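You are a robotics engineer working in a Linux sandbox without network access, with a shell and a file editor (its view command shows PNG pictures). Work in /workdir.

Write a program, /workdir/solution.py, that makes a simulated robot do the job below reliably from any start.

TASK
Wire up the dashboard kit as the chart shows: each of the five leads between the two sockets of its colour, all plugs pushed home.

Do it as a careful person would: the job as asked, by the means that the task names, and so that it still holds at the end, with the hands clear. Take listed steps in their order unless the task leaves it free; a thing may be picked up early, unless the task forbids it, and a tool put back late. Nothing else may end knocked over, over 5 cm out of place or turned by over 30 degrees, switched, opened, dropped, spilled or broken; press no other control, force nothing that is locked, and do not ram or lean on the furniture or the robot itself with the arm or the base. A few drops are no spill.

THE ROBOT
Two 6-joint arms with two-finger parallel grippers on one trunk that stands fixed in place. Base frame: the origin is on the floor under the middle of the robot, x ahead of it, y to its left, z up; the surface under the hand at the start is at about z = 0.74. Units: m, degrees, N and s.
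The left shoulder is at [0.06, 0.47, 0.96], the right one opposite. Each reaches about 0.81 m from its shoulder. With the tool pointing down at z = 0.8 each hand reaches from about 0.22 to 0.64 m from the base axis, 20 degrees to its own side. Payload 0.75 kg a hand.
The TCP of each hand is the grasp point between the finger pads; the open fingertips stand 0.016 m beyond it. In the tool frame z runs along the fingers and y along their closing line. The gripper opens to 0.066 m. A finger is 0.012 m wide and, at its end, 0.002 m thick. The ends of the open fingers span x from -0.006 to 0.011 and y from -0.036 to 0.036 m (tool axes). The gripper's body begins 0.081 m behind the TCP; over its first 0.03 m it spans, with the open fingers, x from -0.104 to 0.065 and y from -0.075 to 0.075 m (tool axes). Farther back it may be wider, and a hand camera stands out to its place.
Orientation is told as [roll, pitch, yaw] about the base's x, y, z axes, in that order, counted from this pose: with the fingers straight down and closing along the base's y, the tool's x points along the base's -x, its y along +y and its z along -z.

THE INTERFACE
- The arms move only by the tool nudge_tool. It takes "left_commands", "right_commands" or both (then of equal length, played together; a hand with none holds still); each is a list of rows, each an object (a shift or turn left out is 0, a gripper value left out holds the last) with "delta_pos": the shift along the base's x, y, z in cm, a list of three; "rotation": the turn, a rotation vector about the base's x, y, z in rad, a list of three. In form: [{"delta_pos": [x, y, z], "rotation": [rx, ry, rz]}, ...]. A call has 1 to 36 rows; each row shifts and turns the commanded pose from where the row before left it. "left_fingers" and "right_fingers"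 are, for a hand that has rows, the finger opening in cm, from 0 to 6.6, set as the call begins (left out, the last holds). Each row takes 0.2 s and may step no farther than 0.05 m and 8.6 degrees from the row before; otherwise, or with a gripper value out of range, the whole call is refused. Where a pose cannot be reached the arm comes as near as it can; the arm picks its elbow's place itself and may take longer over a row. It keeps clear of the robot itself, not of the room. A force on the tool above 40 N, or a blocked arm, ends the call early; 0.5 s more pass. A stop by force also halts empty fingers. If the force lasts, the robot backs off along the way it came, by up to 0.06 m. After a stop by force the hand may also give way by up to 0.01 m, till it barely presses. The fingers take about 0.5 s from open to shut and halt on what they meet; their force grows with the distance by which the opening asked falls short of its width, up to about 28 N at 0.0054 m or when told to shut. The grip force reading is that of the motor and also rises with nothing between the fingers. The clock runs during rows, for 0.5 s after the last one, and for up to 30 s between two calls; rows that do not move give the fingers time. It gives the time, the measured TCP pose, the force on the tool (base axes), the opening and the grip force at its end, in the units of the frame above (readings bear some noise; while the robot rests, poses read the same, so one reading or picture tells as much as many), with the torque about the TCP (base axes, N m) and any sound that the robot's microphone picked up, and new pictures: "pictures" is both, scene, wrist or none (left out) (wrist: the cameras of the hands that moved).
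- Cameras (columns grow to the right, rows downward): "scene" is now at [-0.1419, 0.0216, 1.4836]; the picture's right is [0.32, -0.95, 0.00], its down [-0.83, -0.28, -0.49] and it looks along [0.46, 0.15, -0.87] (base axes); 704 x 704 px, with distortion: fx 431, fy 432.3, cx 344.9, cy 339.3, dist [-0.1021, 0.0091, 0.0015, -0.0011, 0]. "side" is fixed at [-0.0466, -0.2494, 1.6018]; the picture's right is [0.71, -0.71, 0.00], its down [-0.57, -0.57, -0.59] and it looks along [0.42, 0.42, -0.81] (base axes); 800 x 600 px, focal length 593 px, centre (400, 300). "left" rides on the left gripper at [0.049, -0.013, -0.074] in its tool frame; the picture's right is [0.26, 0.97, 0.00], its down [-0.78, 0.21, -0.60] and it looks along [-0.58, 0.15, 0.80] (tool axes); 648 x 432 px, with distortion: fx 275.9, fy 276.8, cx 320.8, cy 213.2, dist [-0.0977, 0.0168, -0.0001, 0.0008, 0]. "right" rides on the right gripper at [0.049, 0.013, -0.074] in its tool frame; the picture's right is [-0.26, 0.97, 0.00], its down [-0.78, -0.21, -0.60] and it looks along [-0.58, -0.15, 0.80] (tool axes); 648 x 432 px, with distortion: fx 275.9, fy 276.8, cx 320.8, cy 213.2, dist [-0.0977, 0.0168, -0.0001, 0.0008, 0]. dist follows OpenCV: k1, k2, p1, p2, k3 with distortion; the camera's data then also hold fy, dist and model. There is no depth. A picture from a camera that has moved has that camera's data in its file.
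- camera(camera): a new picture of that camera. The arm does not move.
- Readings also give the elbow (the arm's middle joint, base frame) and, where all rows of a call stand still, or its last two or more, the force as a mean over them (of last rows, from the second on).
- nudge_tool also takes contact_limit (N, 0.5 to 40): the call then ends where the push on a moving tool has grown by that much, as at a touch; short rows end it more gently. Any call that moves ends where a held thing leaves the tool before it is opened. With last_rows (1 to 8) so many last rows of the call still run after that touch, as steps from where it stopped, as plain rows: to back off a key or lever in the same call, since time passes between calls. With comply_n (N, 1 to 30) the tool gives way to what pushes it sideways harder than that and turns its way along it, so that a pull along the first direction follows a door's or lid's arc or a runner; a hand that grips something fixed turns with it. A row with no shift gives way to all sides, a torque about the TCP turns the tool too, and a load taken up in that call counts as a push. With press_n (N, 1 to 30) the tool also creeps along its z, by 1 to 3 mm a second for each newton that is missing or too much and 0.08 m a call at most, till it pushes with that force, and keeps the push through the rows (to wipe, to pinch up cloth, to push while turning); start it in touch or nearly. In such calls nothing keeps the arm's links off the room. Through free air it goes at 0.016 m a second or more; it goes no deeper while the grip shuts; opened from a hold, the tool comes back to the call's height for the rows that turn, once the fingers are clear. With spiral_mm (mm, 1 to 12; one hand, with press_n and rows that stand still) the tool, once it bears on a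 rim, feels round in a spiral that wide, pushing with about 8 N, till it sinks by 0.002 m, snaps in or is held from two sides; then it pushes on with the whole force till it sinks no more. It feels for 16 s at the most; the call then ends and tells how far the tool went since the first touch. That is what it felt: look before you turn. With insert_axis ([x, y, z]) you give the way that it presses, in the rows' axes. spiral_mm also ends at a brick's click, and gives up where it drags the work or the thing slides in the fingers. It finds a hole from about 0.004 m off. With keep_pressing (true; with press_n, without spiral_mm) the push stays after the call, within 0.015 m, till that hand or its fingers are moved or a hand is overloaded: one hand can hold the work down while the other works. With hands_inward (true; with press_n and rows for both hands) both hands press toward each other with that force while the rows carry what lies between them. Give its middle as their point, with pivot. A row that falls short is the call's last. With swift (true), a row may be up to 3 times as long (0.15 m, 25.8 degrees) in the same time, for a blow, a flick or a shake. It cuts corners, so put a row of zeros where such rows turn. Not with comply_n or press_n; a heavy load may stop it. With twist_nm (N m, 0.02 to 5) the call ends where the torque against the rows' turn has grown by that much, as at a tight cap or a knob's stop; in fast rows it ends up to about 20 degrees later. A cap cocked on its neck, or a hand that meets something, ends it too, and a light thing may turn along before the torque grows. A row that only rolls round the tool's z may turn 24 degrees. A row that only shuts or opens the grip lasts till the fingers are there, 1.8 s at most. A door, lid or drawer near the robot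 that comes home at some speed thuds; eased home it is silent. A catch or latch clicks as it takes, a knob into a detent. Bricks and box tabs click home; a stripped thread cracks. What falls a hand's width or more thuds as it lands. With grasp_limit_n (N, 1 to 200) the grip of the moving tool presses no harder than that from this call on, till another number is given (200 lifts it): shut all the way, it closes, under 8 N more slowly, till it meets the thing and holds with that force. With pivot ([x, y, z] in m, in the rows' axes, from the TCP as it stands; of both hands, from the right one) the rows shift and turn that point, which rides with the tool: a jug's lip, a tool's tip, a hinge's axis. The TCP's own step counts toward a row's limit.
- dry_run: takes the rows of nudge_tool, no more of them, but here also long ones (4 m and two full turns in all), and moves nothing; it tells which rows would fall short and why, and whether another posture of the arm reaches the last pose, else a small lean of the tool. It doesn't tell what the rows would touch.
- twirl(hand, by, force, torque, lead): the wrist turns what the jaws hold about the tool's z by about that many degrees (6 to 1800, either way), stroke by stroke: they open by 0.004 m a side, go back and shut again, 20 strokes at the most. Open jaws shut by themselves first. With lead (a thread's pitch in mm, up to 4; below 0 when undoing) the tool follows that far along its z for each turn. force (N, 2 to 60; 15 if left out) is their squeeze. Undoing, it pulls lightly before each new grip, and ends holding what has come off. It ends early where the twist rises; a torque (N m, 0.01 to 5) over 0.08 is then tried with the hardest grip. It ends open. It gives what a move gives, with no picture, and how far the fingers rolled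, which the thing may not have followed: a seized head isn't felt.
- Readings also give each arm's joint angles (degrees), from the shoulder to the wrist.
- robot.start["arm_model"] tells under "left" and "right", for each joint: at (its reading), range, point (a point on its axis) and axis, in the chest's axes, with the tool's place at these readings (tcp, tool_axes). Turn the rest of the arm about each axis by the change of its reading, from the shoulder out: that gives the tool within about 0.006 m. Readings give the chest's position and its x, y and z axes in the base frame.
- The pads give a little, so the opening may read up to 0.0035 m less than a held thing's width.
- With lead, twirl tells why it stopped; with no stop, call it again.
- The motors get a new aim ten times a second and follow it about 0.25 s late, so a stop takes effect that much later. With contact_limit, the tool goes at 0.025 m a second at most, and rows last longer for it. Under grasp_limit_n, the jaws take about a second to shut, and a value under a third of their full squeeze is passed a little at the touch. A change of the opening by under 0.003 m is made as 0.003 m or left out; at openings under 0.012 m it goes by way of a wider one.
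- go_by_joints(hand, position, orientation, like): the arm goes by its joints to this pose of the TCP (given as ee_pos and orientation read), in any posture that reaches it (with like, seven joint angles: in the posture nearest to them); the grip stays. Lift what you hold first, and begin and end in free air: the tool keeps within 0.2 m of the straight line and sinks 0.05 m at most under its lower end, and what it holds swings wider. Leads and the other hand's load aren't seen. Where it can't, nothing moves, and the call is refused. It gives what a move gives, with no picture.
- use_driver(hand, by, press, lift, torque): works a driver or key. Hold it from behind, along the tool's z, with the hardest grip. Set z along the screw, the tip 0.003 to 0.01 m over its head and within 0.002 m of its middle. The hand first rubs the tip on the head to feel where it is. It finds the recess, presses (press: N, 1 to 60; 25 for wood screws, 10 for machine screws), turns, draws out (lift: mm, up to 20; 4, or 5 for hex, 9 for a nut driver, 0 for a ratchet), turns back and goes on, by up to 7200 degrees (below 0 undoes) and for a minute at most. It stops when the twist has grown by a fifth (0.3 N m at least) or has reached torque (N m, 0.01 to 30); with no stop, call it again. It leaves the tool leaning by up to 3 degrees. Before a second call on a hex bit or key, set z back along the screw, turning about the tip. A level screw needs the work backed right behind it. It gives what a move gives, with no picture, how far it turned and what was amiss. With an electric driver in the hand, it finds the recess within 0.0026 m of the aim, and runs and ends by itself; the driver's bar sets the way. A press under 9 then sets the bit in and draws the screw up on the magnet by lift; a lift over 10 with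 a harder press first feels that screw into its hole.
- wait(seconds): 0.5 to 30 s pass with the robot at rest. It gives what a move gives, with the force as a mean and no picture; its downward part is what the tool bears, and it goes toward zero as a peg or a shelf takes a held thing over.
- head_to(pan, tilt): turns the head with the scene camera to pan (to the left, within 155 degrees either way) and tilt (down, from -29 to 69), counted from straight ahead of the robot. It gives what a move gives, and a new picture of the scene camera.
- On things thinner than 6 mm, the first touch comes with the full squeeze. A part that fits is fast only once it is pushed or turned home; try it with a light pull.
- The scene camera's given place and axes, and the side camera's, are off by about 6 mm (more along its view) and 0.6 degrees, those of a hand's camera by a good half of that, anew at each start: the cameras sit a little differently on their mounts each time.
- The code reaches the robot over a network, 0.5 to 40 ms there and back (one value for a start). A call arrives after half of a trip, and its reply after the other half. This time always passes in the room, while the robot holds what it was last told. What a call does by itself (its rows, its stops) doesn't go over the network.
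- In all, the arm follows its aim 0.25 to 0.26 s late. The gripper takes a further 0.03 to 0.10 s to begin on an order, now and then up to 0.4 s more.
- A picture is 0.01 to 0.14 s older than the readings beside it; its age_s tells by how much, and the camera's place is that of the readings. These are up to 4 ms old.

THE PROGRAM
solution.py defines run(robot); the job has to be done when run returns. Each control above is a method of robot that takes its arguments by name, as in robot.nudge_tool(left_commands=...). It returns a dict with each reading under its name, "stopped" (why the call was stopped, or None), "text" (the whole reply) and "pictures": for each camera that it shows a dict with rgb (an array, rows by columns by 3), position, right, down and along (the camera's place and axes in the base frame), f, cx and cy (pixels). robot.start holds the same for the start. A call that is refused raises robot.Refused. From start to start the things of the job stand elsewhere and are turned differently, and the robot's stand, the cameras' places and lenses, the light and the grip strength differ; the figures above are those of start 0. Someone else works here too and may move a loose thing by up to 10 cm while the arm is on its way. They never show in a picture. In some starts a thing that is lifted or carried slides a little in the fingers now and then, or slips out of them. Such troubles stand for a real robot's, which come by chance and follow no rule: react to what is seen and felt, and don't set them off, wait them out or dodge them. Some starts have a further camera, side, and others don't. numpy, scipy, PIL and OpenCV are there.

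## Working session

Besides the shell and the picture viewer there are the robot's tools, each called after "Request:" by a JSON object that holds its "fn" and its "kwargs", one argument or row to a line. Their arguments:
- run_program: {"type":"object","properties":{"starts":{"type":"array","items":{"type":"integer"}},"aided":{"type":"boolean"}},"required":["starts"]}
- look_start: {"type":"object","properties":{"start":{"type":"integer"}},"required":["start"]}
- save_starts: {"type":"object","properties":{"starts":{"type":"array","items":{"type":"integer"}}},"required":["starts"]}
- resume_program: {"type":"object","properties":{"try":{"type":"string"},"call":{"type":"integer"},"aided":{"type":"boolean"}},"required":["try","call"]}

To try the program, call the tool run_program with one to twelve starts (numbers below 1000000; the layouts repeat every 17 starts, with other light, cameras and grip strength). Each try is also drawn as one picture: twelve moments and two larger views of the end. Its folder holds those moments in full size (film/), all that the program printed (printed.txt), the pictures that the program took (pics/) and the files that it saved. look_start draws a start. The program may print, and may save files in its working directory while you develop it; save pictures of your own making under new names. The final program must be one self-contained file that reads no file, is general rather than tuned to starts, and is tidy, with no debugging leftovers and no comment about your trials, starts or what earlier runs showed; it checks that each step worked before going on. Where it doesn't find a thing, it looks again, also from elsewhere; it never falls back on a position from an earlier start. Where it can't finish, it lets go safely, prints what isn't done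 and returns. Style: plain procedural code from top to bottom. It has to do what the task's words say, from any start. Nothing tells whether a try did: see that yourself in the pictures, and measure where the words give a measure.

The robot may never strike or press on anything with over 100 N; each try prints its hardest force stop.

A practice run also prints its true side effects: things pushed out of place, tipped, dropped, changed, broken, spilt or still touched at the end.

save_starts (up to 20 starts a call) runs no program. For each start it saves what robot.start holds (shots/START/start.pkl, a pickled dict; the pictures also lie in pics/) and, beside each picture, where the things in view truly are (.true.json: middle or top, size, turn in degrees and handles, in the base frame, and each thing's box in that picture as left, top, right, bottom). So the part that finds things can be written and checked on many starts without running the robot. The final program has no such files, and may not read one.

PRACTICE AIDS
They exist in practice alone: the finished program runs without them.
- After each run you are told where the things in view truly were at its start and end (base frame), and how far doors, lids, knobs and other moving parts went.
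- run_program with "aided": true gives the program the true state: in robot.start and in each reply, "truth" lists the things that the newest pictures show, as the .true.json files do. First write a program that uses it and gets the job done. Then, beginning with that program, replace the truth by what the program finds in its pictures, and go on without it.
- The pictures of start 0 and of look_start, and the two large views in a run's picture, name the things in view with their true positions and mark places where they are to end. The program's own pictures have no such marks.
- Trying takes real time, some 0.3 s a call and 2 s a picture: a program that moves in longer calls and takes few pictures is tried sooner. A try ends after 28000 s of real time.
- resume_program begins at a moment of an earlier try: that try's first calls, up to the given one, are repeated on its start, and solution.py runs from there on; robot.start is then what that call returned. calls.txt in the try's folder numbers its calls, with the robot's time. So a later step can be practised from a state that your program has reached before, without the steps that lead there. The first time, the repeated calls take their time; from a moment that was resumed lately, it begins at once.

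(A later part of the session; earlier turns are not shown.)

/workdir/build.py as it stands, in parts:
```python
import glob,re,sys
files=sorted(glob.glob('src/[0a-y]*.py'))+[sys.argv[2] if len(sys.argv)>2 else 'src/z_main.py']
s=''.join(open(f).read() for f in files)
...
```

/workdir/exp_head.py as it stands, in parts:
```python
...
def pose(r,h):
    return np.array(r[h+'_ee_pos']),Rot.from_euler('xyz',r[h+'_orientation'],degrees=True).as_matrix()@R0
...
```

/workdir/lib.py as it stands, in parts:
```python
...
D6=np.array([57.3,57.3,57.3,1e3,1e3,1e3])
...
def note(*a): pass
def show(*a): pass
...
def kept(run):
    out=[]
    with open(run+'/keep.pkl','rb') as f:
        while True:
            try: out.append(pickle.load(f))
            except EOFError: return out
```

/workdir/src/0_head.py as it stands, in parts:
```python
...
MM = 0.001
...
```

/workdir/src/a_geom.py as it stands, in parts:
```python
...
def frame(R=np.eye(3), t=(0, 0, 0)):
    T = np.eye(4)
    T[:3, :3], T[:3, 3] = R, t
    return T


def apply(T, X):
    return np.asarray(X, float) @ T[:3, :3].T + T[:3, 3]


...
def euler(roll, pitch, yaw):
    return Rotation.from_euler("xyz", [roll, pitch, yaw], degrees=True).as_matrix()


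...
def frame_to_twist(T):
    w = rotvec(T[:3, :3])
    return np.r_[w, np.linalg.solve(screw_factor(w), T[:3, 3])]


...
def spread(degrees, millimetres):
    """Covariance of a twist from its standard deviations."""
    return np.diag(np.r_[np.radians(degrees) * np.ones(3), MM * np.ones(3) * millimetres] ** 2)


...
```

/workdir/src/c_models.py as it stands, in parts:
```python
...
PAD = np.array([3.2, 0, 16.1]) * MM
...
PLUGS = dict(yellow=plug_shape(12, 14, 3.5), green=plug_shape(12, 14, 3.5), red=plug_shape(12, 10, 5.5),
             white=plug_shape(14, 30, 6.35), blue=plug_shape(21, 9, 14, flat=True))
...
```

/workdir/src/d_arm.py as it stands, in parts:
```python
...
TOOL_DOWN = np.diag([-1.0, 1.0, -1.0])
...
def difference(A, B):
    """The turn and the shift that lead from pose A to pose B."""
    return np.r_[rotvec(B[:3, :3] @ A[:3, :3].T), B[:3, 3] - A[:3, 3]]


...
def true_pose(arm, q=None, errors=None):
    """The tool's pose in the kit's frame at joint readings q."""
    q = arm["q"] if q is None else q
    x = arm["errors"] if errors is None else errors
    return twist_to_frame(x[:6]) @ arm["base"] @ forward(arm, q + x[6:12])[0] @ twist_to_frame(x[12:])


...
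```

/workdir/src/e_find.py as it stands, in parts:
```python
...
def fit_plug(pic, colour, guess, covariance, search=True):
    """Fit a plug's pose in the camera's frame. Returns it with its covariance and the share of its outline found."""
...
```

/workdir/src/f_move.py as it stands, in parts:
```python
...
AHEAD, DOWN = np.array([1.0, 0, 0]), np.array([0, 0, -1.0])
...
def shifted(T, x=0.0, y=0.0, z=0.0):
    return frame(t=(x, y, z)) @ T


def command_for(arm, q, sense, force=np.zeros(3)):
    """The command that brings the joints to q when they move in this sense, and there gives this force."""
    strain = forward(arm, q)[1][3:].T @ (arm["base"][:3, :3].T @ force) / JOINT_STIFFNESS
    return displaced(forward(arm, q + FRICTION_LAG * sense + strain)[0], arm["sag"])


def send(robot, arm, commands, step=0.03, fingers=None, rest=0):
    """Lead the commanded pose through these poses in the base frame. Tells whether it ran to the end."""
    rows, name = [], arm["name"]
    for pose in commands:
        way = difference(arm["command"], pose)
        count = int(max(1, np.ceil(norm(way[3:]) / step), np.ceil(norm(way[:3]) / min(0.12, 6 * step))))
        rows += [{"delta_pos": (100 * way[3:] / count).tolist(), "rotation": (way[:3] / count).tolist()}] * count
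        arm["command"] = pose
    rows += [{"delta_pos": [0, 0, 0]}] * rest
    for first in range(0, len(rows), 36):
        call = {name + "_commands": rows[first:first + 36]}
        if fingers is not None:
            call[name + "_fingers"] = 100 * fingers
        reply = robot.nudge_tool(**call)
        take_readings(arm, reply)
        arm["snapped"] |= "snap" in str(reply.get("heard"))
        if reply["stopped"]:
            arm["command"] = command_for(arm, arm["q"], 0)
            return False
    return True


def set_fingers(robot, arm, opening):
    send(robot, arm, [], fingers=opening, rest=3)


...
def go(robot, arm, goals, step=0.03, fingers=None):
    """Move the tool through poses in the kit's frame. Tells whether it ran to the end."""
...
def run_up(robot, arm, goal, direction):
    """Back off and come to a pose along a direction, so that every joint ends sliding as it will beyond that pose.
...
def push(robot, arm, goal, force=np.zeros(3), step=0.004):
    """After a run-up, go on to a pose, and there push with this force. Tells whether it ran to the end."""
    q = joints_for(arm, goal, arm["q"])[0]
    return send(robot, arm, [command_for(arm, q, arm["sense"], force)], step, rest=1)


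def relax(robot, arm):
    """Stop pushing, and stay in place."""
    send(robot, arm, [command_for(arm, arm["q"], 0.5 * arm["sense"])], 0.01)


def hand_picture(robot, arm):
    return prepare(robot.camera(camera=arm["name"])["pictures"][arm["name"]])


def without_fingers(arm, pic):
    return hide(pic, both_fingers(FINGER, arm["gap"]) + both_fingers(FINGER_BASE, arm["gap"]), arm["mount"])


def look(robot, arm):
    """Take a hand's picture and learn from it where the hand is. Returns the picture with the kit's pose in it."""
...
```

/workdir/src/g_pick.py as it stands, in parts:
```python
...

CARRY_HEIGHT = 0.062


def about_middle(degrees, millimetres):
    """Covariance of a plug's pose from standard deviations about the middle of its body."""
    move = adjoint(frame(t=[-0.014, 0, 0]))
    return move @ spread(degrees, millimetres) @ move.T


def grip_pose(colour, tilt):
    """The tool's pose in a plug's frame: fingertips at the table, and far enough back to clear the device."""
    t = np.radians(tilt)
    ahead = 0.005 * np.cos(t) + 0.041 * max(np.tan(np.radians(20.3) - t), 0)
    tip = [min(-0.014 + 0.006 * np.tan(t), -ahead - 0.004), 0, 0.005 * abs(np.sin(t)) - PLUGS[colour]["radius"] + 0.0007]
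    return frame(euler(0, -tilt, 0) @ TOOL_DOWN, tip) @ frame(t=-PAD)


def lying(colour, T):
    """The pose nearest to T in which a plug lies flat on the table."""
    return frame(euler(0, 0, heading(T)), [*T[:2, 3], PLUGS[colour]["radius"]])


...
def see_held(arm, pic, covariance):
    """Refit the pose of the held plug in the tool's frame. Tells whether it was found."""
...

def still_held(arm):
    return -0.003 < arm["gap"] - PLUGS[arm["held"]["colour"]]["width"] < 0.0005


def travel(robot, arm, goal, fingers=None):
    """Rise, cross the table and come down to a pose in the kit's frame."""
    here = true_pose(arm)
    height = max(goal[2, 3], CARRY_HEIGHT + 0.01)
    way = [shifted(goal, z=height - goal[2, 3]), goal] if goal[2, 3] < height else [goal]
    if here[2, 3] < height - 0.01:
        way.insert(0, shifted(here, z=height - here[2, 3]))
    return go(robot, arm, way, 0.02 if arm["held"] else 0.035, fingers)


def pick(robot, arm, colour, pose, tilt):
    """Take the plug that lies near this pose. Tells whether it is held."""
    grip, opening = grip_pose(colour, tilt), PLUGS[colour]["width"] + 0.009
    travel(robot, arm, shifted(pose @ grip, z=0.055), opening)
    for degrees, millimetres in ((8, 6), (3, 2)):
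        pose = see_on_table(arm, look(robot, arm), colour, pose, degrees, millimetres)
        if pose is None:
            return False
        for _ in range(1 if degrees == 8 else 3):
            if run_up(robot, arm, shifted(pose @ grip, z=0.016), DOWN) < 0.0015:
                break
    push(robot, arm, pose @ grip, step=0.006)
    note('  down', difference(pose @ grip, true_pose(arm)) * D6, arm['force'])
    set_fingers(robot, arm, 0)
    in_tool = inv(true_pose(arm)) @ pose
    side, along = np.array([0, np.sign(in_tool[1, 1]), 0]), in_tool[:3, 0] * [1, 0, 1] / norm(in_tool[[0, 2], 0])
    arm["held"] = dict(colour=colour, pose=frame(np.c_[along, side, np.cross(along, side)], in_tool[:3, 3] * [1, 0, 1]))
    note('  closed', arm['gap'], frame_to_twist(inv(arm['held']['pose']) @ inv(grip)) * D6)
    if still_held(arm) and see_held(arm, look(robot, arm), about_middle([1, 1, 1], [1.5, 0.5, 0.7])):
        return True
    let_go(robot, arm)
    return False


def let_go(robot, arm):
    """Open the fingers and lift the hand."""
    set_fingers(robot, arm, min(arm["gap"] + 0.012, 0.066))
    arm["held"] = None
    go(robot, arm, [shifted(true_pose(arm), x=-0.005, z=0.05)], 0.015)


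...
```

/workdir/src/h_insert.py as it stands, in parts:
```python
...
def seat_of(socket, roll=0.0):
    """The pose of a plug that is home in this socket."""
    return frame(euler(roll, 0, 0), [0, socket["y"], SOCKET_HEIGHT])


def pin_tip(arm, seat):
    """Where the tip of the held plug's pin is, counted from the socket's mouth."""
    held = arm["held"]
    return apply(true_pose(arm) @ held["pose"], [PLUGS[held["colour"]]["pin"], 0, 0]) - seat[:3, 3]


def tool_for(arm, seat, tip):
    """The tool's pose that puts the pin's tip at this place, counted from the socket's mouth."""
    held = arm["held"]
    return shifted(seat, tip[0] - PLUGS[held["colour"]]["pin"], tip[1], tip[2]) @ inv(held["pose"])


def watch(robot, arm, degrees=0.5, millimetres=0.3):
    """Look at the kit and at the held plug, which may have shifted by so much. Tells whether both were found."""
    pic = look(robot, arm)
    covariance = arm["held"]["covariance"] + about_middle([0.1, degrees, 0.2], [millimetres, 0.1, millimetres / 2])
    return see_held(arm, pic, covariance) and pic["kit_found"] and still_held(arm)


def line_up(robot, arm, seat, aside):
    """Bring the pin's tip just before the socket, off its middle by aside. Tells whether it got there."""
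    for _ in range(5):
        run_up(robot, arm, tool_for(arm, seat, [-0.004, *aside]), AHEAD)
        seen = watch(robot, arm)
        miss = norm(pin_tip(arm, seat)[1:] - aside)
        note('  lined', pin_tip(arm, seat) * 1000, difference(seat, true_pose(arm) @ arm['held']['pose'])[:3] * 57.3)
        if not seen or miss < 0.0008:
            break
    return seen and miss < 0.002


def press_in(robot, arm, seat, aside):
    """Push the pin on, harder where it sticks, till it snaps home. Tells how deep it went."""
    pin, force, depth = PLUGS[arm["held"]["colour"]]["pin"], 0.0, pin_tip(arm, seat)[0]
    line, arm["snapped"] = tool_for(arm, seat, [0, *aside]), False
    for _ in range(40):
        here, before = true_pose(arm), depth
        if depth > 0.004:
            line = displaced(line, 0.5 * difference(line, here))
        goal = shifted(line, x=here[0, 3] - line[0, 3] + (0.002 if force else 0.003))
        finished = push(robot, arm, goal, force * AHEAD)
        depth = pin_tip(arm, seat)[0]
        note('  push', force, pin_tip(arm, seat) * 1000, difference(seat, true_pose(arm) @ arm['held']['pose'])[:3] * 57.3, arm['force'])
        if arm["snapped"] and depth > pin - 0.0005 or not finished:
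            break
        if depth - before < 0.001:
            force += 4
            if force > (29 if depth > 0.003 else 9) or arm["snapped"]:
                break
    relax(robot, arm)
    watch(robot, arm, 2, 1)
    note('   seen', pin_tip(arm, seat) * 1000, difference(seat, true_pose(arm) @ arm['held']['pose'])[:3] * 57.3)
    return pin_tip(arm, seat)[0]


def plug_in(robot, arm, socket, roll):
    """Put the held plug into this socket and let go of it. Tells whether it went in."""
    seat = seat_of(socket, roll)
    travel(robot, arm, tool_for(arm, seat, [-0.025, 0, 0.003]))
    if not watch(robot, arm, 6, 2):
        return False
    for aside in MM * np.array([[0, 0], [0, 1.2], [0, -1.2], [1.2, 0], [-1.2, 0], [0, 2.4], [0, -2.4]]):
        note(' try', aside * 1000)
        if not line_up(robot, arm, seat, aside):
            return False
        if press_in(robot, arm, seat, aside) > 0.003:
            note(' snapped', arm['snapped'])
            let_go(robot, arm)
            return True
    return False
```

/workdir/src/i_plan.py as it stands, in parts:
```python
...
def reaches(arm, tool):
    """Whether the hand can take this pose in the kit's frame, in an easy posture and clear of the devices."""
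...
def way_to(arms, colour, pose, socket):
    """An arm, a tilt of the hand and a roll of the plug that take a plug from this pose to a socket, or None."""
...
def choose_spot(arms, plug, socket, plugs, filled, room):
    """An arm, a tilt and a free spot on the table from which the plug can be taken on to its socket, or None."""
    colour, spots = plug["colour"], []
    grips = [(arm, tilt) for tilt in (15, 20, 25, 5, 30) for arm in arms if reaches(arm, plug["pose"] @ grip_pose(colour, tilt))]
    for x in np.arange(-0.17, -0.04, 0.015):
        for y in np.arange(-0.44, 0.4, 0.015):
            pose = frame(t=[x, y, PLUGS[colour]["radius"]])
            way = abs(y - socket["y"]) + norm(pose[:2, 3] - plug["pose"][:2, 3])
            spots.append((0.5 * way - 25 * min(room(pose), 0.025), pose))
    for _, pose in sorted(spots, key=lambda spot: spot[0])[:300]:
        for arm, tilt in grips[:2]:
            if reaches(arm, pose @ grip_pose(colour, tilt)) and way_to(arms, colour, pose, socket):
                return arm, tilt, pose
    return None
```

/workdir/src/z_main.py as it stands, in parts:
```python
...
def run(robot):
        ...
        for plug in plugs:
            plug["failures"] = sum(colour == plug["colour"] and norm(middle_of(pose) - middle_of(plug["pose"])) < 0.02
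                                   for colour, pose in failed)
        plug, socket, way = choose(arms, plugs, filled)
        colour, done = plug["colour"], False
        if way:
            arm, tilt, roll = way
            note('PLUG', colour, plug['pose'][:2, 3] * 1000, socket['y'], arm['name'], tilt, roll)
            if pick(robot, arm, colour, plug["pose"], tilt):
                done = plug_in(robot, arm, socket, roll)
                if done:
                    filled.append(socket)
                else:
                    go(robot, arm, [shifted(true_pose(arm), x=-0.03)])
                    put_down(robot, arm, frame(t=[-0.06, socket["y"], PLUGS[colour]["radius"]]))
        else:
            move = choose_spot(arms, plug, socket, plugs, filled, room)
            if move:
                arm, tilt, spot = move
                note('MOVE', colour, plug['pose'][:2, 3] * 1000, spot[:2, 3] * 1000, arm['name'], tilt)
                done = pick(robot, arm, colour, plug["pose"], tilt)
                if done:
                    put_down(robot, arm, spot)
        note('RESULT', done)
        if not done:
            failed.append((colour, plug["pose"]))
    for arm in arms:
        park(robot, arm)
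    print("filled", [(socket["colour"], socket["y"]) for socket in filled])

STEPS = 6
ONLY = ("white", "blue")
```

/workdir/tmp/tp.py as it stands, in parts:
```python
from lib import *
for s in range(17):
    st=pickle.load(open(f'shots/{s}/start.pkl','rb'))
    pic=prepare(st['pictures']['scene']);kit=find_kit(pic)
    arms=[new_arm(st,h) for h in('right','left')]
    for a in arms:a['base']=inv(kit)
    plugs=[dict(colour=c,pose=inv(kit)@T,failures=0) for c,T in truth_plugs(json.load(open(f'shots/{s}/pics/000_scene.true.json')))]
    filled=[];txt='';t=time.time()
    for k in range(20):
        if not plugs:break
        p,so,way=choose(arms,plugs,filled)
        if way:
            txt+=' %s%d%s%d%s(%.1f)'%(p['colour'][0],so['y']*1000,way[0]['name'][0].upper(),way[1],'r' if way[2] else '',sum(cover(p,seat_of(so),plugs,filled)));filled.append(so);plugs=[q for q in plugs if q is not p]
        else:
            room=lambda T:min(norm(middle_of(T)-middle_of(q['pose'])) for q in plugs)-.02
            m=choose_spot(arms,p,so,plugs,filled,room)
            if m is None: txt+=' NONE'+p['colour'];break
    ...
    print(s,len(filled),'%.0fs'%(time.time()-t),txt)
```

Request:
{"fn": "run_program", "kwargs": {
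  "starts": [1,11,16],
  "aided": true
}}

```text
start 1: the program ran to its end; ended at 206 s after 163 calls; force stops 0; side effects: none; picture: runs/009_start1/film.png
truly, at the start (base frame, m): yellow patch lead middle [0.252, 0.218, 0.743]; yellow lead plug middle [0.359, 0.288, 0.746], turned -78.0 degrees; yellow lead plug middle [0.378, 0.19, 0.746], turned -79.0 degrees; blue patch lead middle [0.287, 0.446, 0.743]; blue lead plug middle [0.369, 0.543, 0.746], turned -64.0 degrees; blue lead plug middle [0.414, 0.453, 0.746], turned -64.0 degrees; green patch lead middle [0.333, 0.269, 0.744]; green lead plug middle [0.449, 0.325, 0.746], turned -88.0 degrees; green lead plug middle [0.453, 0.224, 0.746], turned -87.0 degrees; red patch lead middle [0.322, -0.044, 0.744]; red lead plug middle [0.426, 0.027, 0.746], turned -79.0 degrees; red lead plug middle [0.447, -0.072, 0.746], turned -76.0 degrees; white patch lead middle [0.296, 0.013, 0.743]; white lead plug middle [0.401, 0.08, 0.747], turned -81.0 degrees; white lead plug middle [0.422, -0.018, 0.747], turned -83.0 degrees
truly, at the end (base frame, m): yellow patch lead middle [0.252, 0.218, 0.743]; yellow lead plug middle [0.359, 0.288, 0.746], turned -78.0 degrees; yellow lead plug middle [0.378, 0.19, 0.746], turned -79.0 degrees; blue patch lead middle [0.368, 0.341, 0.757]; blue lead plug middle [0.483, 0.393, 0.772], turned -90.0 degrees; blue lead plug middle [0.483, 0.293, 0.772], turned -90.0 degrees; green patch lead middle [0.333, 0.269, 0.743]; green lead plug middle [0.449, 0.325, 0.746], turned -88.0 degrees; green lead plug middle [0.453, 0.224, 0.746], turned -87.0 degrees; red patch lead middle [0.385, -0.129, 0.744]; red lead plug middle [0.421, 0.007, 0.746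], turned -35.0 degrees; red lead plug middle [0.468, -0.068, 0.746], turned -18.0 degrees; white patch lead middle [0.411, -0.178, 0.765]; white lead plug middle [0.494, -0.092, 0.772], turned -90.0 degrees; white lead plug middle [0.494, -0.197, 0.772], turned -90.0 degrees
filled [('white', -0.292), ('white', -0.397), ('blue', 0.093), ('blue', 0.193)]

start 11: the program ran to its end; ended at 211 s after 171 calls; force stops 0; side effects: none; picture: runs/009_start11/film.png
truly, at the start (base frame, m): yellow patch lead middle [0.312, 0.334, 0.743]; yellow lead plug middle [0.416, 0.41, 0.746], turned -77.0 degrees; yellow lead plug middle [0.439, 0.312, 0.746], turned -77.0 degrees; blue patch lead middle [0.327, 0.595, 0.743]; blue lead plug middle [0.453, 0.61, 0.746], turned -106.0 degrees; blue lead plug middle [0.425, 0.514, 0.746], turned -106.0 degrees; green patch lead middle [0.323, 0.146, 0.743]; green lead plug middle [0.439, 0.202, 0.746], turned -87.0 degrees; green lead plug middle [0.444, 0.102, 0.746], turned -87.0 degrees; red patch lead middle [0.287, -0.114, 0.743]; red lead plug middle [0.414, -0.114, 0.746], turned -113.0 degrees; red lead plug middle [0.374, -0.206, 0.746], turned -113.0 degrees; white patch lead middle [0.278, 0.028, 0.743]; white lead plug middle [0.404, 0.034, 0.747], turned -110.0 degrees; white lead plug middle [0.369, -0.06, 0.747], turned -110.0 degrees
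truly, at the end (base frame, m): yellow patch lead middle [0.313, 0.331, 0.743]; yellow lead plug middle [0.416, 0.409, 0.746], turned -75.0 degrees; yellow lead plug middle [0.439, 0.312, 0.746], turned -74.0 degrees; blue patch lead middle [0.385, 0.316, 0.761]; blue lead plug middle [0.483, 0.393, 0.772], turned -89.0 degrees; blue lead plug middle [0.483, 0.293, 0.772], turned -90.0 degrees; green patch lead middle [0.323, 0.146, 0.743]; green lead plug middle [0.439, 0.202, 0.746], turned -87.0 degrees; green lead plug middle [0.444, 0.102, 0.746], turned -87.0 degrees; red patch lead middle [0.287, -0.114, 0.743]; red lead plug middle [0.414, -0.114, 0.746], turned -113.0 degrees; red lead plug middle [0.374, -0.206, 0.746], turned -111.0 degrees; white patch lead middle [0.379, -0.145, 0.756]; white lead plug middle [0.494, -0.092, 0.772], turned -91.0 degrees; white lead plug middle [0.494, -0.197, 0.772], turned -90.0 degrees
filled [('white', -0.397), ('white', -0.292), ('blue', 0.193), ('blue', 0.093)]

start 16: the program ran to its end; ended at 222 s after 179 calls; force stops 0; side effects: none; picture: runs/009_start16/film.png
truly, at the start (base frame, m): yellow patch lead middle [0.322, 0.302, 0.744]; yellow lead plug middle [0.413, 0.394, 0.746], turned -67.0 degrees; yellow lead plug middle [0.45, 0.303, 0.746], turned -69.0 degrees; blue patch lead middle [0.281, 0.528, 0.743]; blue lead plug middle [0.402, 0.563, 0.746], turned -97.0 degrees; blue lead plug middle [0.389, 0.463, 0.746], turned -97.0 degrees; green patch lead middle [0.318, 0.214, 0.743]; green lead plug middle [0.438, 0.241, 0.746], turned -101.0 degrees; green lead plug middle [0.433, 0.149, 0.746], turned -99.0 degrees; red patch lead middle [0.312, -0.217, 0.743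]; red lead plug middle [0.417, -0.145, 0.746], turned -79.0 degrees; red lead plug middle [0.436, -0.243, 0.746], turned -79.0 degrees; white patch lead middle [0.281, -0.017, 0.743]; white lead plug middle [0.38, 0.061, 0.747], turned -75.0 degrees; white lead plug middle [0.406, -0.036, 0.747], turned -75.0 degrees
truly, at the end (base frame, m): yellow patch lead middle [0.324, 0.299, 0.744]; yellow lead plug middle [0.413, 0.394, 0.746], turned -65.0 degrees; yellow lead plug middle [0.451, 0.303, 0.746], turned -67.0 degrees; blue patch lead middle [0.395, 0.302, 0.766]; blue lead plug middle [0.482, 0.393, 0.772], turned -89.0 degrees; blue lead plug middle [0.483, 0.293, 0.773], turned -90.0 degrees; green patch lead middle [0.317, 0.208, 0.743]; green lead plug middle [0.437, 0.239, 0.746], turned -95.0 degrees; green lead plug middle [0.433, 0.149, 0.746], turned -99.0 degrees; red patch lead middle [0.312, -0.218, 0.743]; red lead plug middle [0.417, -0.145, 0.746], turned -77.0 degrees; red lead plug middle [0.436, -0.243, 0.746], turned -78.0 degrees; white patch lead middle [0.415, -0.191, 0.763]; white lead plug middle [0.493, -0.092, 0.772], turned -90.0 degrees; white lead plug middle [0.494, -0.197, 0.772], turned -90.0 degrees
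filled [('white', -0.292), ('white', -0.397), ('blue', 0.193), ('blue', 0.093)]
```

```bash
cd /workdir; for s in 1 11 16; do echo == $s; grep -E 'PLUG|MOVE|RESULT|STOP|TEXT|try|seen|closed|down|snapped' runs/009_start$s/out.txt | cut -c1-90; done
```

```text
== 1
 14 PLUG white [ -90.2 -119.6] -0.292 right 30 0
 24   down [ 0.7 -0.4  0.   2.1  1.5  3.6] [0.5 1.7 1.1]
 25   closed 0.0126 [ 0.  -0.6  0.   2.4  0.   3.3]
 28  try [0. 0.]
 48 TEXT heard: snap
 50    seen [28.3  0.2  1.3] [-0.3 -0.8 -0.7]
 50  snapped True
 52 RESULT True
 54 PLUG white [ -77.  -223.3] -0.397 right 20 0
 62   down [-0.1 -0.1  0.1  0.  -1.  -0.1] [-1.1 -2.5  5. ]
 63   closed 0.0126 [ 0.  -0.1  0.  -0.2  0.  -0.1]
 66  try [0. 0.]
 85 TEXT heard: snap
 87    seen [29.2  0.6  0.4] [-0.6  0.6 -0.9]
 87  snapped True
 89 RESULT True
 91 PLUG blue [-69.9 263. ] 0.093 left 20 0
 99   down [-0.2  0.3 -0.4 -2.2 -2.  -0.1] [-1.8  0.4  4.4]
100   closed 0.0199 [ 0.   0.3  0.  -3.   0.  -0.3]
103  try [0. 0.]
120 TEXT heard: snap
123    seen [ 9.1 -0.4 -0.9] [-0.1  1.5 -0.1]
123  snapped True
125 RESULT True
127 PLUG blue [-115.   354.7] 0.193 left 20 0
135   down [-0.2  0.1 -0.3 -0.8 -1.3 -0.2] [ 0.9 -1.2  3.4]
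136   closed 0.0199 [ 0.   0.2  0.  -1.7  0.  -0.4]
139  try [0. 0.]
157 TEXT heard: snap
159    seen [ 9.4 -0.3 -1.2] [-0.5  1.3 -0.1]
159  snapped True
161 RESULT True
== 11
 14 PLUG white [-120.8 -262.8] -0.397 right 20 0
 22   down [-0.3 -0.4  0.  -1.3 -0.4 -0.4] [-0.1  0.   5.2]
 23   closed 0.0125 [ 0.  -0.5  0.  -0.7  0.  -0.4]
 26  try [0. 0.]
 49 TEXT heard: snap
 51    seen [29.7  0.8  0.3] [ 0.2  0.4 -0.6]
 51  snapped True
 53 RESULT True
 55 PLUG white [ -87.  -159.3] -0.292 right 20 0
 63   down [ 0.1  0.1 -0.  -0.1  0.1  1.3] [2.5 2.6 2.2]
 64   closed 0.0125 [ 0.  -0.3  0.   0.2  0.   1. ]
 67  try [0. 0.]
 92 TEXT heard: snap
 95    seen [28.8  0.2  1.4] [-2.3 -0.3 -0.7]
 95  snapped True
 97 RESULT True
 99 PLUG blue [-28.2 407.6] 0.193 left 20 0
109   down [-0.1  0.1 -0.1 -1.   0.  -0.1] [-4.   0.4  9.4]
110   closed 0.0198 [ 0.   0.   0.  -1.   0.  -0.1]
113  try [0. 0.]
132 TEXT heard: snap
134    seen [ 9.1 -0.3 -0.7] [-0.5  0.9 -0.1]
134  snapped True
136 RESULT True
138 PLUG blue [-59.  314.7] 0.093 left 20 0
146   down [-0.1  0.4 -0.5 -0.8 -1.5 -0.4] [ 1.1 -1.2  4.7]
147   closed 0.0198 [ 0.  -0.1  0.  -1.3  0.  -0.4]
150  try [0. 0.]
165 TEXT heard: snap
167    seen [ 9.2 -0.1 -0.7] [-0.3  0.4  0. ]
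167  snapped True
169 RESULT True
== 16
 14 PLUG white [-110.2 -139.6] -0.292 right 20 0
 22   down [-0.3  0.2 -0.2 -0.7 -1.2  1. ] [-4.4 -9.2  5.3]
 23   closed 0.0125 [ 0.  -0.1  0.   0.4  0.   1. ]
 26  try [0. 0.]
 57 TEXT heard: snap
 59    seen [28.4  0.   1. ] [-1.7 -0.5 -0.4]
 59  snapped True
 61 RESULT True
 63 PLUG white [ -87.2 -232.8] -0.397 right 20 0
 71   down [-0.1 -0.  -0.2  1.  -1.3 -0.3] [-0.7  0.4  5.2]
 72   closed 0.0125 [ 0.  -0.1  0.  -0.6  0.  -0.2]
 75  try [0. 0.]
104 TEXT heard: snap
106    seen [29.4  0.8  0.8] [ 0.2  0.2 -0.1]
106  snapped True
108 RESULT True
110 PLUG blue [-80.2 359.6] 0.193 left 20 0
118   down [-0.1  0.1 -0.  -2.5  0.3 -0. ] [-7.5 -1.7 12.4]
119   closed 0.0201 [ 0.   0.3  0.  -2.2  0.  -0.1]
122  try [0. 0.]
139 TEXT heard: snap
141    seen [ 8.7 -0.3 -0.7] [-0.3  1.7 -0.3]
141  snapped True
143 RESULT True
145 PLUG blue [-89.  268.1] 0.093 left 20 0
153   down [ 0.2  0.5  0.1 -2.1  2.2 -0.2] [-1.6 -0.1  6.9]
154   closed 0.0201 [ 0.  -0.3  0.   1.3  0.  -0.1]
157  try [0. 0.]
173 TEXT heard: snap
175    seen [ 9.3 -0.2 -1.1] [-0.4  1.8  0.1]
175  snapped True
177 RESULT True
```

```bash
cd /workdir && awk '$1>=27 && $1<=61 || $1>=123 && $1<=143' runs/009_start16/out.txt | grep -E 'push|lined|TEXT|seen| go' | cut -c1-120; cat > tmp/bias.py <<'E'
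from lib import *
import collections
B=collections.defaultdict(list)
for run in sys.argv[1:]:
    for name,n,k in kept(run):
        if name=='held' and k['truth']:
            E=inv(k['kit'])@k['T'];c=k['colour']
            L=PLUGS[c]['pin']+.038
            ce=apply(E,[PLUGS[c]['pin']-L/2,0,0])
            ts=[np.array(t['centre'])-[.498,.2,.74] for t in k['truth'] if t['name']==c+' lead plug']
            if not ts: continue
            t=min(ts,key=lambda t:norm(t-ce));tip=apply(E,[PLUGS[c]['pin'],0,0])[0]
            B[c,'table' if E[2,3]<.02 else 'air' if tip<0 else 'in',run[-8:]].append((ce-t)*1000)
for k in sorted(B): print(k,len(B[k]),np.mean(B[k],0),np.std(B[k],0))
E
./py tmp/bias.py runs/009_*
```

```text
 29   lined [-6.3  1.8  0.4] [ 0.4 -0.   0.2]
 32   lined [-3.5 -0.7  0.3] [-0.1  0.3 -0.1]
 35   lined [-4.  -0.2 -0.8] [-0.2 -0.1  0.1]
 38   lined [-4.1 -0.1  0.3] [ 0.1  0.1 -0. ]
 39   push 0.0 [-1.2  0.3 -0.9] [ 0.1  0.1 -0. ] [-5.  -5.3  1.1]
 40   push 0.0 [ 2.3 -0.  -1.1] [ 0.1  0.1 -0. ] [-5.7 -5.6  1.2]
 41   push 0.0 [ 2.6  0.2 -1. ] [ 0.1  0.4 -0.3] [-10.   -7.9   3.9]
 42   push 4.0 [ 6.  -0.3 -0.6] [-0.2  0.1  0.2] [-5.5 -4.6  0. ]
 43   push 4.0 [ 9.4 -0.5 -0.3] [-0.1 -0.   0. ] [-6.3 -5.1 -0.9]
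 44   push 4.0 [10.4 -0.3 -0.5] [-0.2  0.1  0.1] [-8.4 -6.2  1.4]
 45   push 8.0 [12.9 -0.3 -0.6] [-0.2  0.3 -0.1] [-11.5  -6.5   1.5]
 46   push 8.0 [15.4 -0.2 -0.5] [-0.2  0.3 -0.2] [-13.7  -8.1   3.2]
 47   push 8.0 [17.5 -0.3 -0.6] [-0.2  0.4 -0.2] [-13.6  -7.6   3.5]
 48   push 8.0 [17.7 -0.2 -0.7] [-0.3  0.6 -0.4] [-17.9 -11.3   4.9]
 49   push 12.0 [18.  -0.3 -0.6] [-0.4  0.7 -0.4] [-19.7  -7.6   5.5]
 50   push 16.0 [19.  -0.2 -0.8] [-0.8  0.8 -0.3] [-21.5  -9.9   3. ]
 51   push 16.0 [19.3 -0.2 -0.8] [-0.8  0.8 -0.2] [-22.8 -10.2   4.3]
 52   push 20.0 [20.5 -0.4 -0.8] [-1.2  1.1 -0.5] [-28.3 -10.7   4.5]
 53   push 20.0 [21.4 -0.3 -1.1] [-1.4  1.1 -0.5] [-28.1 -12.3   4.6]
 54   push 24.0 [24.2 -0.4 -1.2] [-1.4  1.  -0.5] [-28.6 -10.1   3.4]
 55   push 24.0 [25.1 -0.3 -1.3] [-1.5  1.  -0.5] [-28.8 -11.8   2.9]
 56   push 28.0 [30.3 -0.3 -0.6] [-1.5  0.7 -0.2] [-24.9  -6.6  -0.4]
 57 TEXT heard: snap
 57   push 28.0 [35.9 -0.1 -0.7] [-1.7  0.5  0. ] [-25.   -6.8  -1.2]
 59    seen [28.4  0.   1. ] [-1.7 -0.5 -0.4]
 61   go right [ -14.4 -291.    93.2] err [-0.4  0.6  0.2 -1.2  2.8 -2.9] [ 0.1 -0.7 -4.3]
125   lined [-5.5  1.2 -1.8] [ 0.4 -0.8  0.4]
128   lined [-3.4  0.7 -1.3] [0.1 0.7 0.2]
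131   lined [-4.1 -0.1  0. ] [ 0.  -0.1 -0. ]
132   push 0.0 [-0.5  0.6  0.1] [-0.1  0.1 -0.2] [-6.4  1.1  0.9]
133   push 0.0 [ 1.9  0.2 -0.6] [-0.1  0.3  0. ] [-9.1  2.1  4.4]
134   push 0.0 [ 3.2 -0.1 -0.8] [ 0.   0.5 -0. ] [-12.    2.3   5.2]
135   push 0.0 [ 3.9  0.1 -0.7] [ 0.   0.4 -0. ] [-15.    2.4   8. ]
136   push 4.0 [ 4.1  0.1 -0.7] [-0.1  0.7 -0.1] [-14.2   0.2   6.6]
137   push 8.0 [ 4.9 -0.1 -0.8] [-0.1  0.9  0. ] [-19.1   1.6   4.9]
138   push 12.0 [ 7.2 -0.4 -0.8] [-0.   1.1 -0. ] [-15.4   1.    2.8]
139 TEXT heard: snap
139   push 12.0 [ 8.7 -0.3 -0.9] [-0.2  1.3 -0.1] [-19.9   2.6   1. ]
141    seen [ 8.7 -0.3 -0.7] [-0.3  1.7 -0.3]
143   go left [-21.9 192.7  96.5] err [-0.1  0.3  0.3  2.3  0.4  1.4] [-1.7  1.4 -4.8]
('blue', 'air', '9_start1') 8 [ 0.76  0.12 -1.07] [0.47 0.33 0.31]
('blue', 'air', '_start11') 7 [ 0.3  -0.07 -0.87] [0.32 0.33 0.29]
('blue', 'air', '_start16') 7 [ 0.94 -0.2  -1.41] [0.27 0.37 0.38]
('blue', 'in', '9_start1') 2 [ 0.75 -0.28 -0.97] [0.12 0.05 0.32]
('blue', 'in', '_start11') 2 [ 0.67 -0.23 -0.45] [0.03 0.08 0.13]
('blue', 'in', '_start16') 2 [ 1.   -0.25 -1.21] [0.22 0.04 0.15]
('blue', 'table', '9_start1') 2 [-0.52 -1.   -1.13] [0.35 0.09 0.52]
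('blue', 'table', '_start11') 2 [ 0.83 -0.22 -0.98] [0.06 0.15 0.49]
('blue', 'table', '_start16') 2 [ 0.73  0.41 -1.42] [0.84 0.01 0.64]
('white', 'air', '9_start1') 4 [-0.65  0.12  0.53] [0.25 0.19 0.4 ]
('white', 'air', '_start11') 6 [-0.55  0.31  0.68] [0.29 0.33 0.3 ]
('white', 'air', '_start16') 11 [-0.58 -0.08  0.28] [0.61 0.29 0.23]
('white', 'in', '9_start1') 2 [-1.23  0.89  0.8 ] [0.47 0.28 0.05]
('white', 'in', '_start11') 2 [-0.75  0.88  0.89] [0.48 0.29 0.3 ]
('white', 'in', '_start16') 2 [-0.57  0.58  0.78] [0.01 0.31 0.09]
('white', 'table', '9_start1') 2 [-0.83 -0.94  0.5 ] [0.38 0.71 0.42]
('white', 'table', '_start11') 2 [-0.34 -0.69  0.03] [0.49 0.47 0.28]
('white', 'table', '_start16') 2 [-0.01 -0.74  0.19] [0.54 0.46 0.82]
```

```bash
cd /workdir && cat > pushes.py <<'E'
import sys,re,numpy as np
col=sys.argv[1]
for run in sys.argv[2:]:
    cur=None;line=''
    for l in open(run+'/out.txt'):
        if 'PLUG' in l: cur=l.split()[2];line='%s %s:'%(run[-8:],' '.join(l.split()[-4:]));f0=None
        if cur and col in(cur,'all') and '  push' in l:
            v=[float(x) for x in re.findall(r'-?\d+\.?\d*',l)]
            f=np.array(v[8:11]);f0=f if f0 is None else f0
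            if v[1] or abs(f-f0).max()>3: line+=' %.0f:%d/%d,%d,%d'%(v[2],v[1],*(f-f0).round())
        if cur and col in(cur,'all'):
            if 'heard' in l: line+=' SNAP'
            if 'STOP' in l: line+=' STOP'
            if ' seen' in l: line+=' seen'+l.split('seen')[1].split(']')[0]+']'
            if 'RESULT' in l: print(cur,line);cur=None
E
python pushes.py all runs/009*
```

```text
white 9_start1 -0.292 right 30 0: 9:0/-4,-3,2 10:0/-6,-4,6 10:4/-8,-5,4 12:8/-8,0,2 12:8/-13,-4,5 16:12/-9,-2,2 17:12/-16,-5,4 18:16/-18,-7,4 19:16/-21,-8,6 22:20/-20,-5,2 24:20/-20,-7,3 27:20/-21,-6,3 SNAP 30:20/-20,-6,3 seen [28.3  0.2  1.3]
white 9_start1 -0.397 right 20 0: 10:0/-4,-2,2 10:0/-7,-4,5 10:4/-8,-2,4 14:8/-6,-2,0 17:8/-8,-2,1 17:8/-13,-5,4 18:12/-13,-3,2 18:12/-16,-5,2 22:16/-12,-2,0 25:16/-15,-3,2 28:16/-15,-4,2 SNAP 30:16/-18,-4,2 seen [29.2  0.6  0.4]
blue 9_start1 0.093 left 20 0: 3:0/-3,0,4 3:0/-6,1,5 4:4/-5,-2,2 5:8/-7,-1,3 6:8/-13,2,6 SNAP 8:12/-11,1,1 10:12/-17,2,5 seen [ 9.1 -0.4 -0.9]
blue 9_start1 0.193 left 20 0: 2:0/-3,0,4 2:0/-5,0,6 3:4/-8,0,4 4:8/-10,1,1 5:8/-14,1,5 6:12/-13,2,2 6:12/-21,2,7 SNAP 10:16/-13,1,1 seen [ 9.4 -0.3 -1.2]
white _start11 -0.397 right 20 0: 11:0/-4,-2,2 11:0/-7,-4,3 12:4/-3,1,2 15:8/-6,-1,-2 17:8/-7,-1,1 18:8/-12,-3,4 18:12/-15,-2,3 19:16/-18,-3,3 21:20/-17,-4,2 24:20/-18,-2,0 27:20/-17,-3,-1 SNAP 30:20/-16,-2,-1 seen [29.7  0.8  0.3]
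white _start11 -0.292 right 20 0: 10:0/-3,-5,2 11:0/-7,-5,4 12:4/-7,-4,2 14:8/-7,-3,0 16:8/-7,-3,1 17:8/-11,-5,2 18:8/-14,-6,2 19:12/-13,-5,2 20:12/-16,-6,3 21:16/-14,-3,1 21:16/-15,-4,2 25:20/-13,-1,-3 SNAP 30:20/-14,-2,-2 30:20/-20,-6,1 seen [28.8  0.2  1.4]
blue _start11 0.193 left 20 0: 1:0/-1,-1,3 1:4/-3,0,2 3:8/-8,1,0 4:8/-10,1,1 5:12/-10,0,2 6:12/-14,0,1 8:12/-11,0,-1 SNAP 9:12/-14,0,4 seen [ 9.1 -0.3 -0.7]
blue _start11 0.093 left 20 0: 2:0/3,-3,0 2:0/-3,-1,1 3:4/-4,-2,1 3:4/-6,-1,2 4:8/-6,-4,-1 5:12/-13,1,1 8:16/-9,-2,-2 SNAP 10:16/-16,1,0 seen [ 9.2 -0.1 -0.7]
white _start16 -0.292 right 20 0: 3:0/-5,-3,3 6:4/0,1,-1 9:4/-1,0,-2 10:4/-3,-1,0 13:8/-6,-1,0 15:8/-9,-3,2 18:8/-9,-2,2 18:8/-13,-6,4 18:12/-15,-2,4 19:16/-16,-5,2 19:16/-18,-5,3 20:20/-23,-5,3 21:20/-23,-7,3 24:24/-24,-5,2 25:24/-24,-7,2 30:28/-20,-1,-2 SNAP 36:28/-20,-2,-2 seen [28.4  0.   1. ]
white _start16 -0.397 right 20 0: 0:0/-4,-1,2 1:0/-7,-2,3 1:4/-9,-2,3 6:8/-1,1,-3 10:8/-4,-1,-1 14:8/-4,0,-2 17:8/-6,0,-1 19:8/-11,-2,3 19:8/-12,-2,3 21:12/-10,-2,0 25:12/-11,-2,1 27:12/-10,-1,1 SNAP 30:12/-10,-1,1 seen [29.4  0.8  0.8]
blue _start16 0.193 left 20 0: 2:0/-3,1,4 3:0/-6,1,4 4:0/-9,1,7 4:4/-8,-1,6 5:8/-13,0,4 7:12/-9,0,2 SNAP 9:12/-13,2,0 seen [ 8.7 -0.3 -0.7]
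blue _start16 0.093 left 20 0: 3:0/-4,0,7 4:4/-5,-1,3 4:4/-6,2,2 5:8/-10,-1,4 6:8/-11,0,3 8:8/-13,3,7 SNAP 10:8/-12,2,5 seen [ 9.3 -0.2 -1.1]
```

```bash
cd /workdir && cat > ed.py <<'E'
def sub(f,a,b):
    s=open('/workdir/src/'+f).read();assert s.count(a)==1,(f,a,s.count(a));open('/workdir/src/'+f,'w').write(s.replace(a,b))
def cut(f,a,b,new):
    s=open('/workdir/src/'+f).read();i=s.index(a);j=s.index(b,i) if b else len(s);open('/workdir/src/'+f,'w').write(s[:i]+new+s[j:])
E
./py - <<'E'
from ed import *
sub('f_move.py','force)], step, rest=1)','force)], step, rest=2)')
cut('f_move.py','def relax(','def hand_picture','''def relax(robot, arm, force=0.0):
    """Stay in place, and push ahead with no more than this force."""
    send(robot, arm, [command_for(arm, arm["q"], arm["sense"], force * AHEAD)], 0.01)


''')
cut('g_pick.py','def grip_pose(','def lying','''def grip_pose(colour, tilt, place=0.0):
    """The tool's pose in a plug's frame: fingertips at the table, far enough back to clear the device,
    and at least as far back as place."""
    t = np.radians(tilt)
    ahead = 0.005 * np.cos(t) + 0.041 * max(np.tan(np.radians(20.3) - t), 0)
    x = min(-0.014 + 0.006 * np.tan(t), -ahead - 0.005, place)
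    tip = [x, 0, 0.005 * abs(np.sin(t)) - PLUGS[colour]["radius"] + 0.0005]
    return frame(euler(0, -tilt, 0) @ TOOL_DOWN, tip) @ frame(t=-PAD)


''')
sub('g_pick.py','CARRY_HEIGHT = 0.062','CARRY_HEIGHT = 0.062\nBOOT = -0.0355')
cut('g_pick.py','def still_held(','def travel','''def still_held(arm):
    return arm["held"]["gaps"][0] < arm["gap"] < arm["held"]["gaps"][1]


def close_on(robot, arm, colour, pose, place):
    """Shut the fingers on the plug at this pose. Tells whether it is held."""
    set_fingers(robot, arm, 0)
    in_tool, width = inv(true_pose(arm)) @ pose, PLUGS[colour]["width"]
    side, along = np.array([0, np.sign(in_tool[1, 1]), 0]), in_tool[:3, 0] * [1, 0, 1] / norm(in_tool[[0, 2], 0])
    arm["held"] = dict(colour=colour, pose=frame(np.c_[along, side, np.cross(along, side)], in_tool[:3, 3] * [1, 0, 1]),
                       gaps=(0.002 if place == BOOT else width - 0.003, width + 0.0005))
    note('  closed', arm['gap'], frame_to_twist(inv(arm['held']['pose']) @ inv(grip_pose(colour, 20, place))) * D6)
    return still_held(arm) and see_held(arm, look(robot, arm), about_middle([1, 1, 1], [1.5, 0.5, 0.7]))


''')
sub('g_pick.py','def pick(robot, arm, colour, pose, tilt):','def pick(robot, arm, colour, pose, tilt, place):')
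sub('g_pick.py','grip, opening = grip_pose(colour, tilt),','grip, opening = grip_pose(colour, tilt, place),')
cut('g_pick.py','''    set_fingers(robot, arm, 0)
    in_tool = inv''','        return True\n    let_go','    if close_on(robot, arm, colour, pose, place):\n')
sub('g_pick.py','''    set_fingers(robot, arm, min(arm["gap"] + 0.012, 0.066))
''','''    set_fingers(robot, arm, max(arm["gap"], PLUGS[arm["held"]["colour"]]["width"]) + 0.01)
''')
cut('h_insert.py','def press_in(',None,'''def press_in(robot, arm, seat, aside):
    """Push the pin on, harder where it sticks and with no load sideways, till it snaps home."""
    pin, depth = PLUGS[arm["held"]["colour"]]["pin"], pin_tip(arm, seat)[0]
    force, free, arm["snapped"] = np.zeros(3), arm["force"], False
    for _ in range(40):
        before = depth
        finished = push(robot, arm, tool_for(arm, seat, [depth + (0.002 if force[0] else 0.003), *aside]), force)
        depth = pin_tip(arm, seat)[0]
        note('  push', force[0], pin_tip(arm, seat) * 1000, difference(seat, true_pose(arm) @ arm['held']['pose'])[:3] * 57.3, arm['force'], force[1:])
        if not finished or arm["snapped"] or depth > pin + 0.003:
            break
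        if depth < 0:
            free = (free + arm["force"]) / 2
        elif depth > 0.002:
            force[1:] = np.clip(force + 0.6 * (arm["force"] - free), -10, 10)[1:]
        if depth - before < 0.001:
            force[0] += 4
            if force[0] > (FMAX if depth > 0.003 else 9):
                break
    if arm["snapped"]:
        push(robot, arm, tool_for(arm, seat, [min(depth + 0.003, max(depth, pin) + 0.001), *aside]), force * min(1, 10 / max(force[0], 1)))
        note('  push', 0, pin_tip(arm, seat) * 1000, np.zeros(3), arm['force'])
    relax(robot, arm, 2.0)
    slip = about_middle([0.1, 2, 0.3], [1 + max(0, depth - pin) / MM, 0.2, 0.7])
    watch(robot, arm, slip)
    note('   seen', pin_tip(arm, seat) * 1000, difference(seat, true_pose(arm) @ arm['held']['pose'])[:3] * 57.3)


def see_in_socket(arm, pic, socket, guess):
    """How far the plug in this socket stands out from home, or None if none is seen there."""
    expected = pic["kit"] @ shifted(seat_of(socket), x=-guess)
    T, _, match = fit_plug(without_fingers(arm, pic), socket["colour"], expected, spread([0.1, 0.7, 0.7], [3, 0.3, 0.15]))
    note('  in socket %.2f' % match, socket['colour'], socket['y'], frame_to_twist(inv(pic['kit'] @ seat_of(socket)) @ T) * D6)
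    show(pic, socket['colour'], T, 's%d' % (socket['y'] * 1000))
    return -(inv(pic["kit"]) @ T)[0, 3] if match > 0.3 else None


def push_home(robot, arm, socket, tilt, roll, short):
    """Take a plug that stands out of its socket by its boot, where it cannot slip, and push it home."""
    colour, seat = socket["colour"], seat_of(socket, roll)
    grip = grip_pose(colour, tilt, BOOT)
    travel(robot, arm, shifted(seat @ grip, x=-short, z=0.03), PLUGS[colour]["width"] + 0.009)
    short = see_in_socket(arm, look(robot, arm), socket, short)
    if short is None:
        return False
    go(robot, arm, [shifted(seat @ grip, x=-short - 0.002)], 0.01)
    for _ in range(3):
        if run_up(robot, arm, shifted(seat @ grip, x=-short - 0.002), AHEAD) < 0.001:
            break
    arm["snapped"] = False
    if close_on(robot, arm, colour, shifted(seat, x=-short), BOOT):
        press_in(robot, arm, seat, pin_tip(arm, seat)[1:])
    let_go(robot, arm)
    short = see_in_socket(arm, look(robot, arm), socket, 0.002)
    return arm["snapped"] or short is not None and short < 0.001


def plug_in(robot, arm, socket, tilt, roll):
    """Put the held plug into this socket. Tells whether it went in; it is then let go of."""
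    seat, pin = seat_of(socket, roll), PLUGS[socket["colour"]]["pin"]
    travel(robot, arm, tool_for(arm, seat, [-0.025, 0, 0.003]))
    if not still_held(arm) or not watch(robot, arm, about_middle([0.1, 6, 0.3], [2, 0.1, 1])):
        return False
    for aside in MM * np.array([[0, 0], [0, 1.2], [0, -1.2], [1.2, 0], [-1.2, 0], [0, 2.4], [0, -2.4]]):
        note(' try', aside * 1000)
        if not line_up(robot, arm, seat, aside):
            return False
        press_in(robot, arm, seat, aside)
        depth = pin_tip(arm, seat)[0]
        if arm["snapped"] or depth > 0.003:
            note(' snapped', arm['snapped'])
            let_go(robot, arm)
            if not arm["snapped"]:
                note(' push_home', push_home(robot, arm, socket, tilt, roll, max(0, pin - depth)))
            return True
    return False


''')
cut('h_insert.py','def watch(','def line_up','''def watch(robot, arm, slip):
    """Look at the kit and at the held plug, which may have slipped by so much. Tells whether both were found."""
    pic = look(robot, arm)
    return see_held(arm, pic, arm["held"]["covariance"] + slip) and pic["kit_found"] and still_held(arm)


''')
sub('h_insert.py','seen = watch(robot, arm)','seen = watch(robot, arm, about_middle([0.1, 0.5, 0.2], [0.3, 0.1, 0.15]))')
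sub('i_plan.py','''    grips = [(arm, tilt) for tilt in (15, 20, 25, 5, 30) for arm in arms if reaches(arm, plug["pose"] @ grip_pose(colour, tilt))]
''','''    grips = [(arm, tilt, place) for place in (0, -0.02, BOOT) for tilt in (15, 20, 25, 5, 30) for arm in arms
             if reaches(arm, plug["pose"] @ grip_pose(colour, tilt, place))]
''')
sub('i_plan.py','''        for arm, tilt in grips[:2]:
            if reaches(arm, pose @ grip_pose(colour, tilt)) and way_to(arms, colour, pose, socket):
                return arm, tilt, pose''','''        for arm, tilt, place in grips[:2]:
            if reaches(arm, pose @ grip_pose(colour, tilt, place)) and way_to(arms, colour, pose, socket):
                return arm, tilt, place, pose''')
sub('z_main.py','''plug["pose"], tilt):
                done = plug_in(robot, arm, socket, roll)''','''plug["pose"], tilt, -0.019 * (plug["failures"] % 2)):
                done = plug_in(robot, arm, socket, tilt, roll)''')
sub('z_main.py','arm, tilt, spot = move','arm, tilt, place, spot = move')
sub('z_main.py','''done = pick(robot, arm, colour, plug["pose"], tilt)''','''done = pick(robot, arm, colour, plug["pose"], tilt, place)''')
sub('z_main.py',"arm['name'], tilt)","arm['name'], tilt, place)")
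sub('z_main.py','STEPS = 6\nONLY = ("white", "blue")','STEPS = 22\nONLY = tuple(PLUGS)\nFMAX = 29')
E
sed -i 's/m\[2\]/m[3]/g' tmp/tp.py; ./py tmp/tp.py | cut -c1-12 | tr '\n' ';'; python build.py dev
```

```text
0 10 9s  y35;1 10 5s  g-4;2 10 8s  b19;3 10 8s  g-4;4 10 5s  b19;5 10 3s  g-4;6 10 8s  g-4;7 10 3s  g-4;8 10 6s  g-4;9 10 7s  g-4;10 10 4s  g-;11 10 6s  y2;12 10 8s  b1;13 10 6s  g-;14 10 5s  g-;15 10 4s  w-;16 10 3s  g-;1124 lines
```

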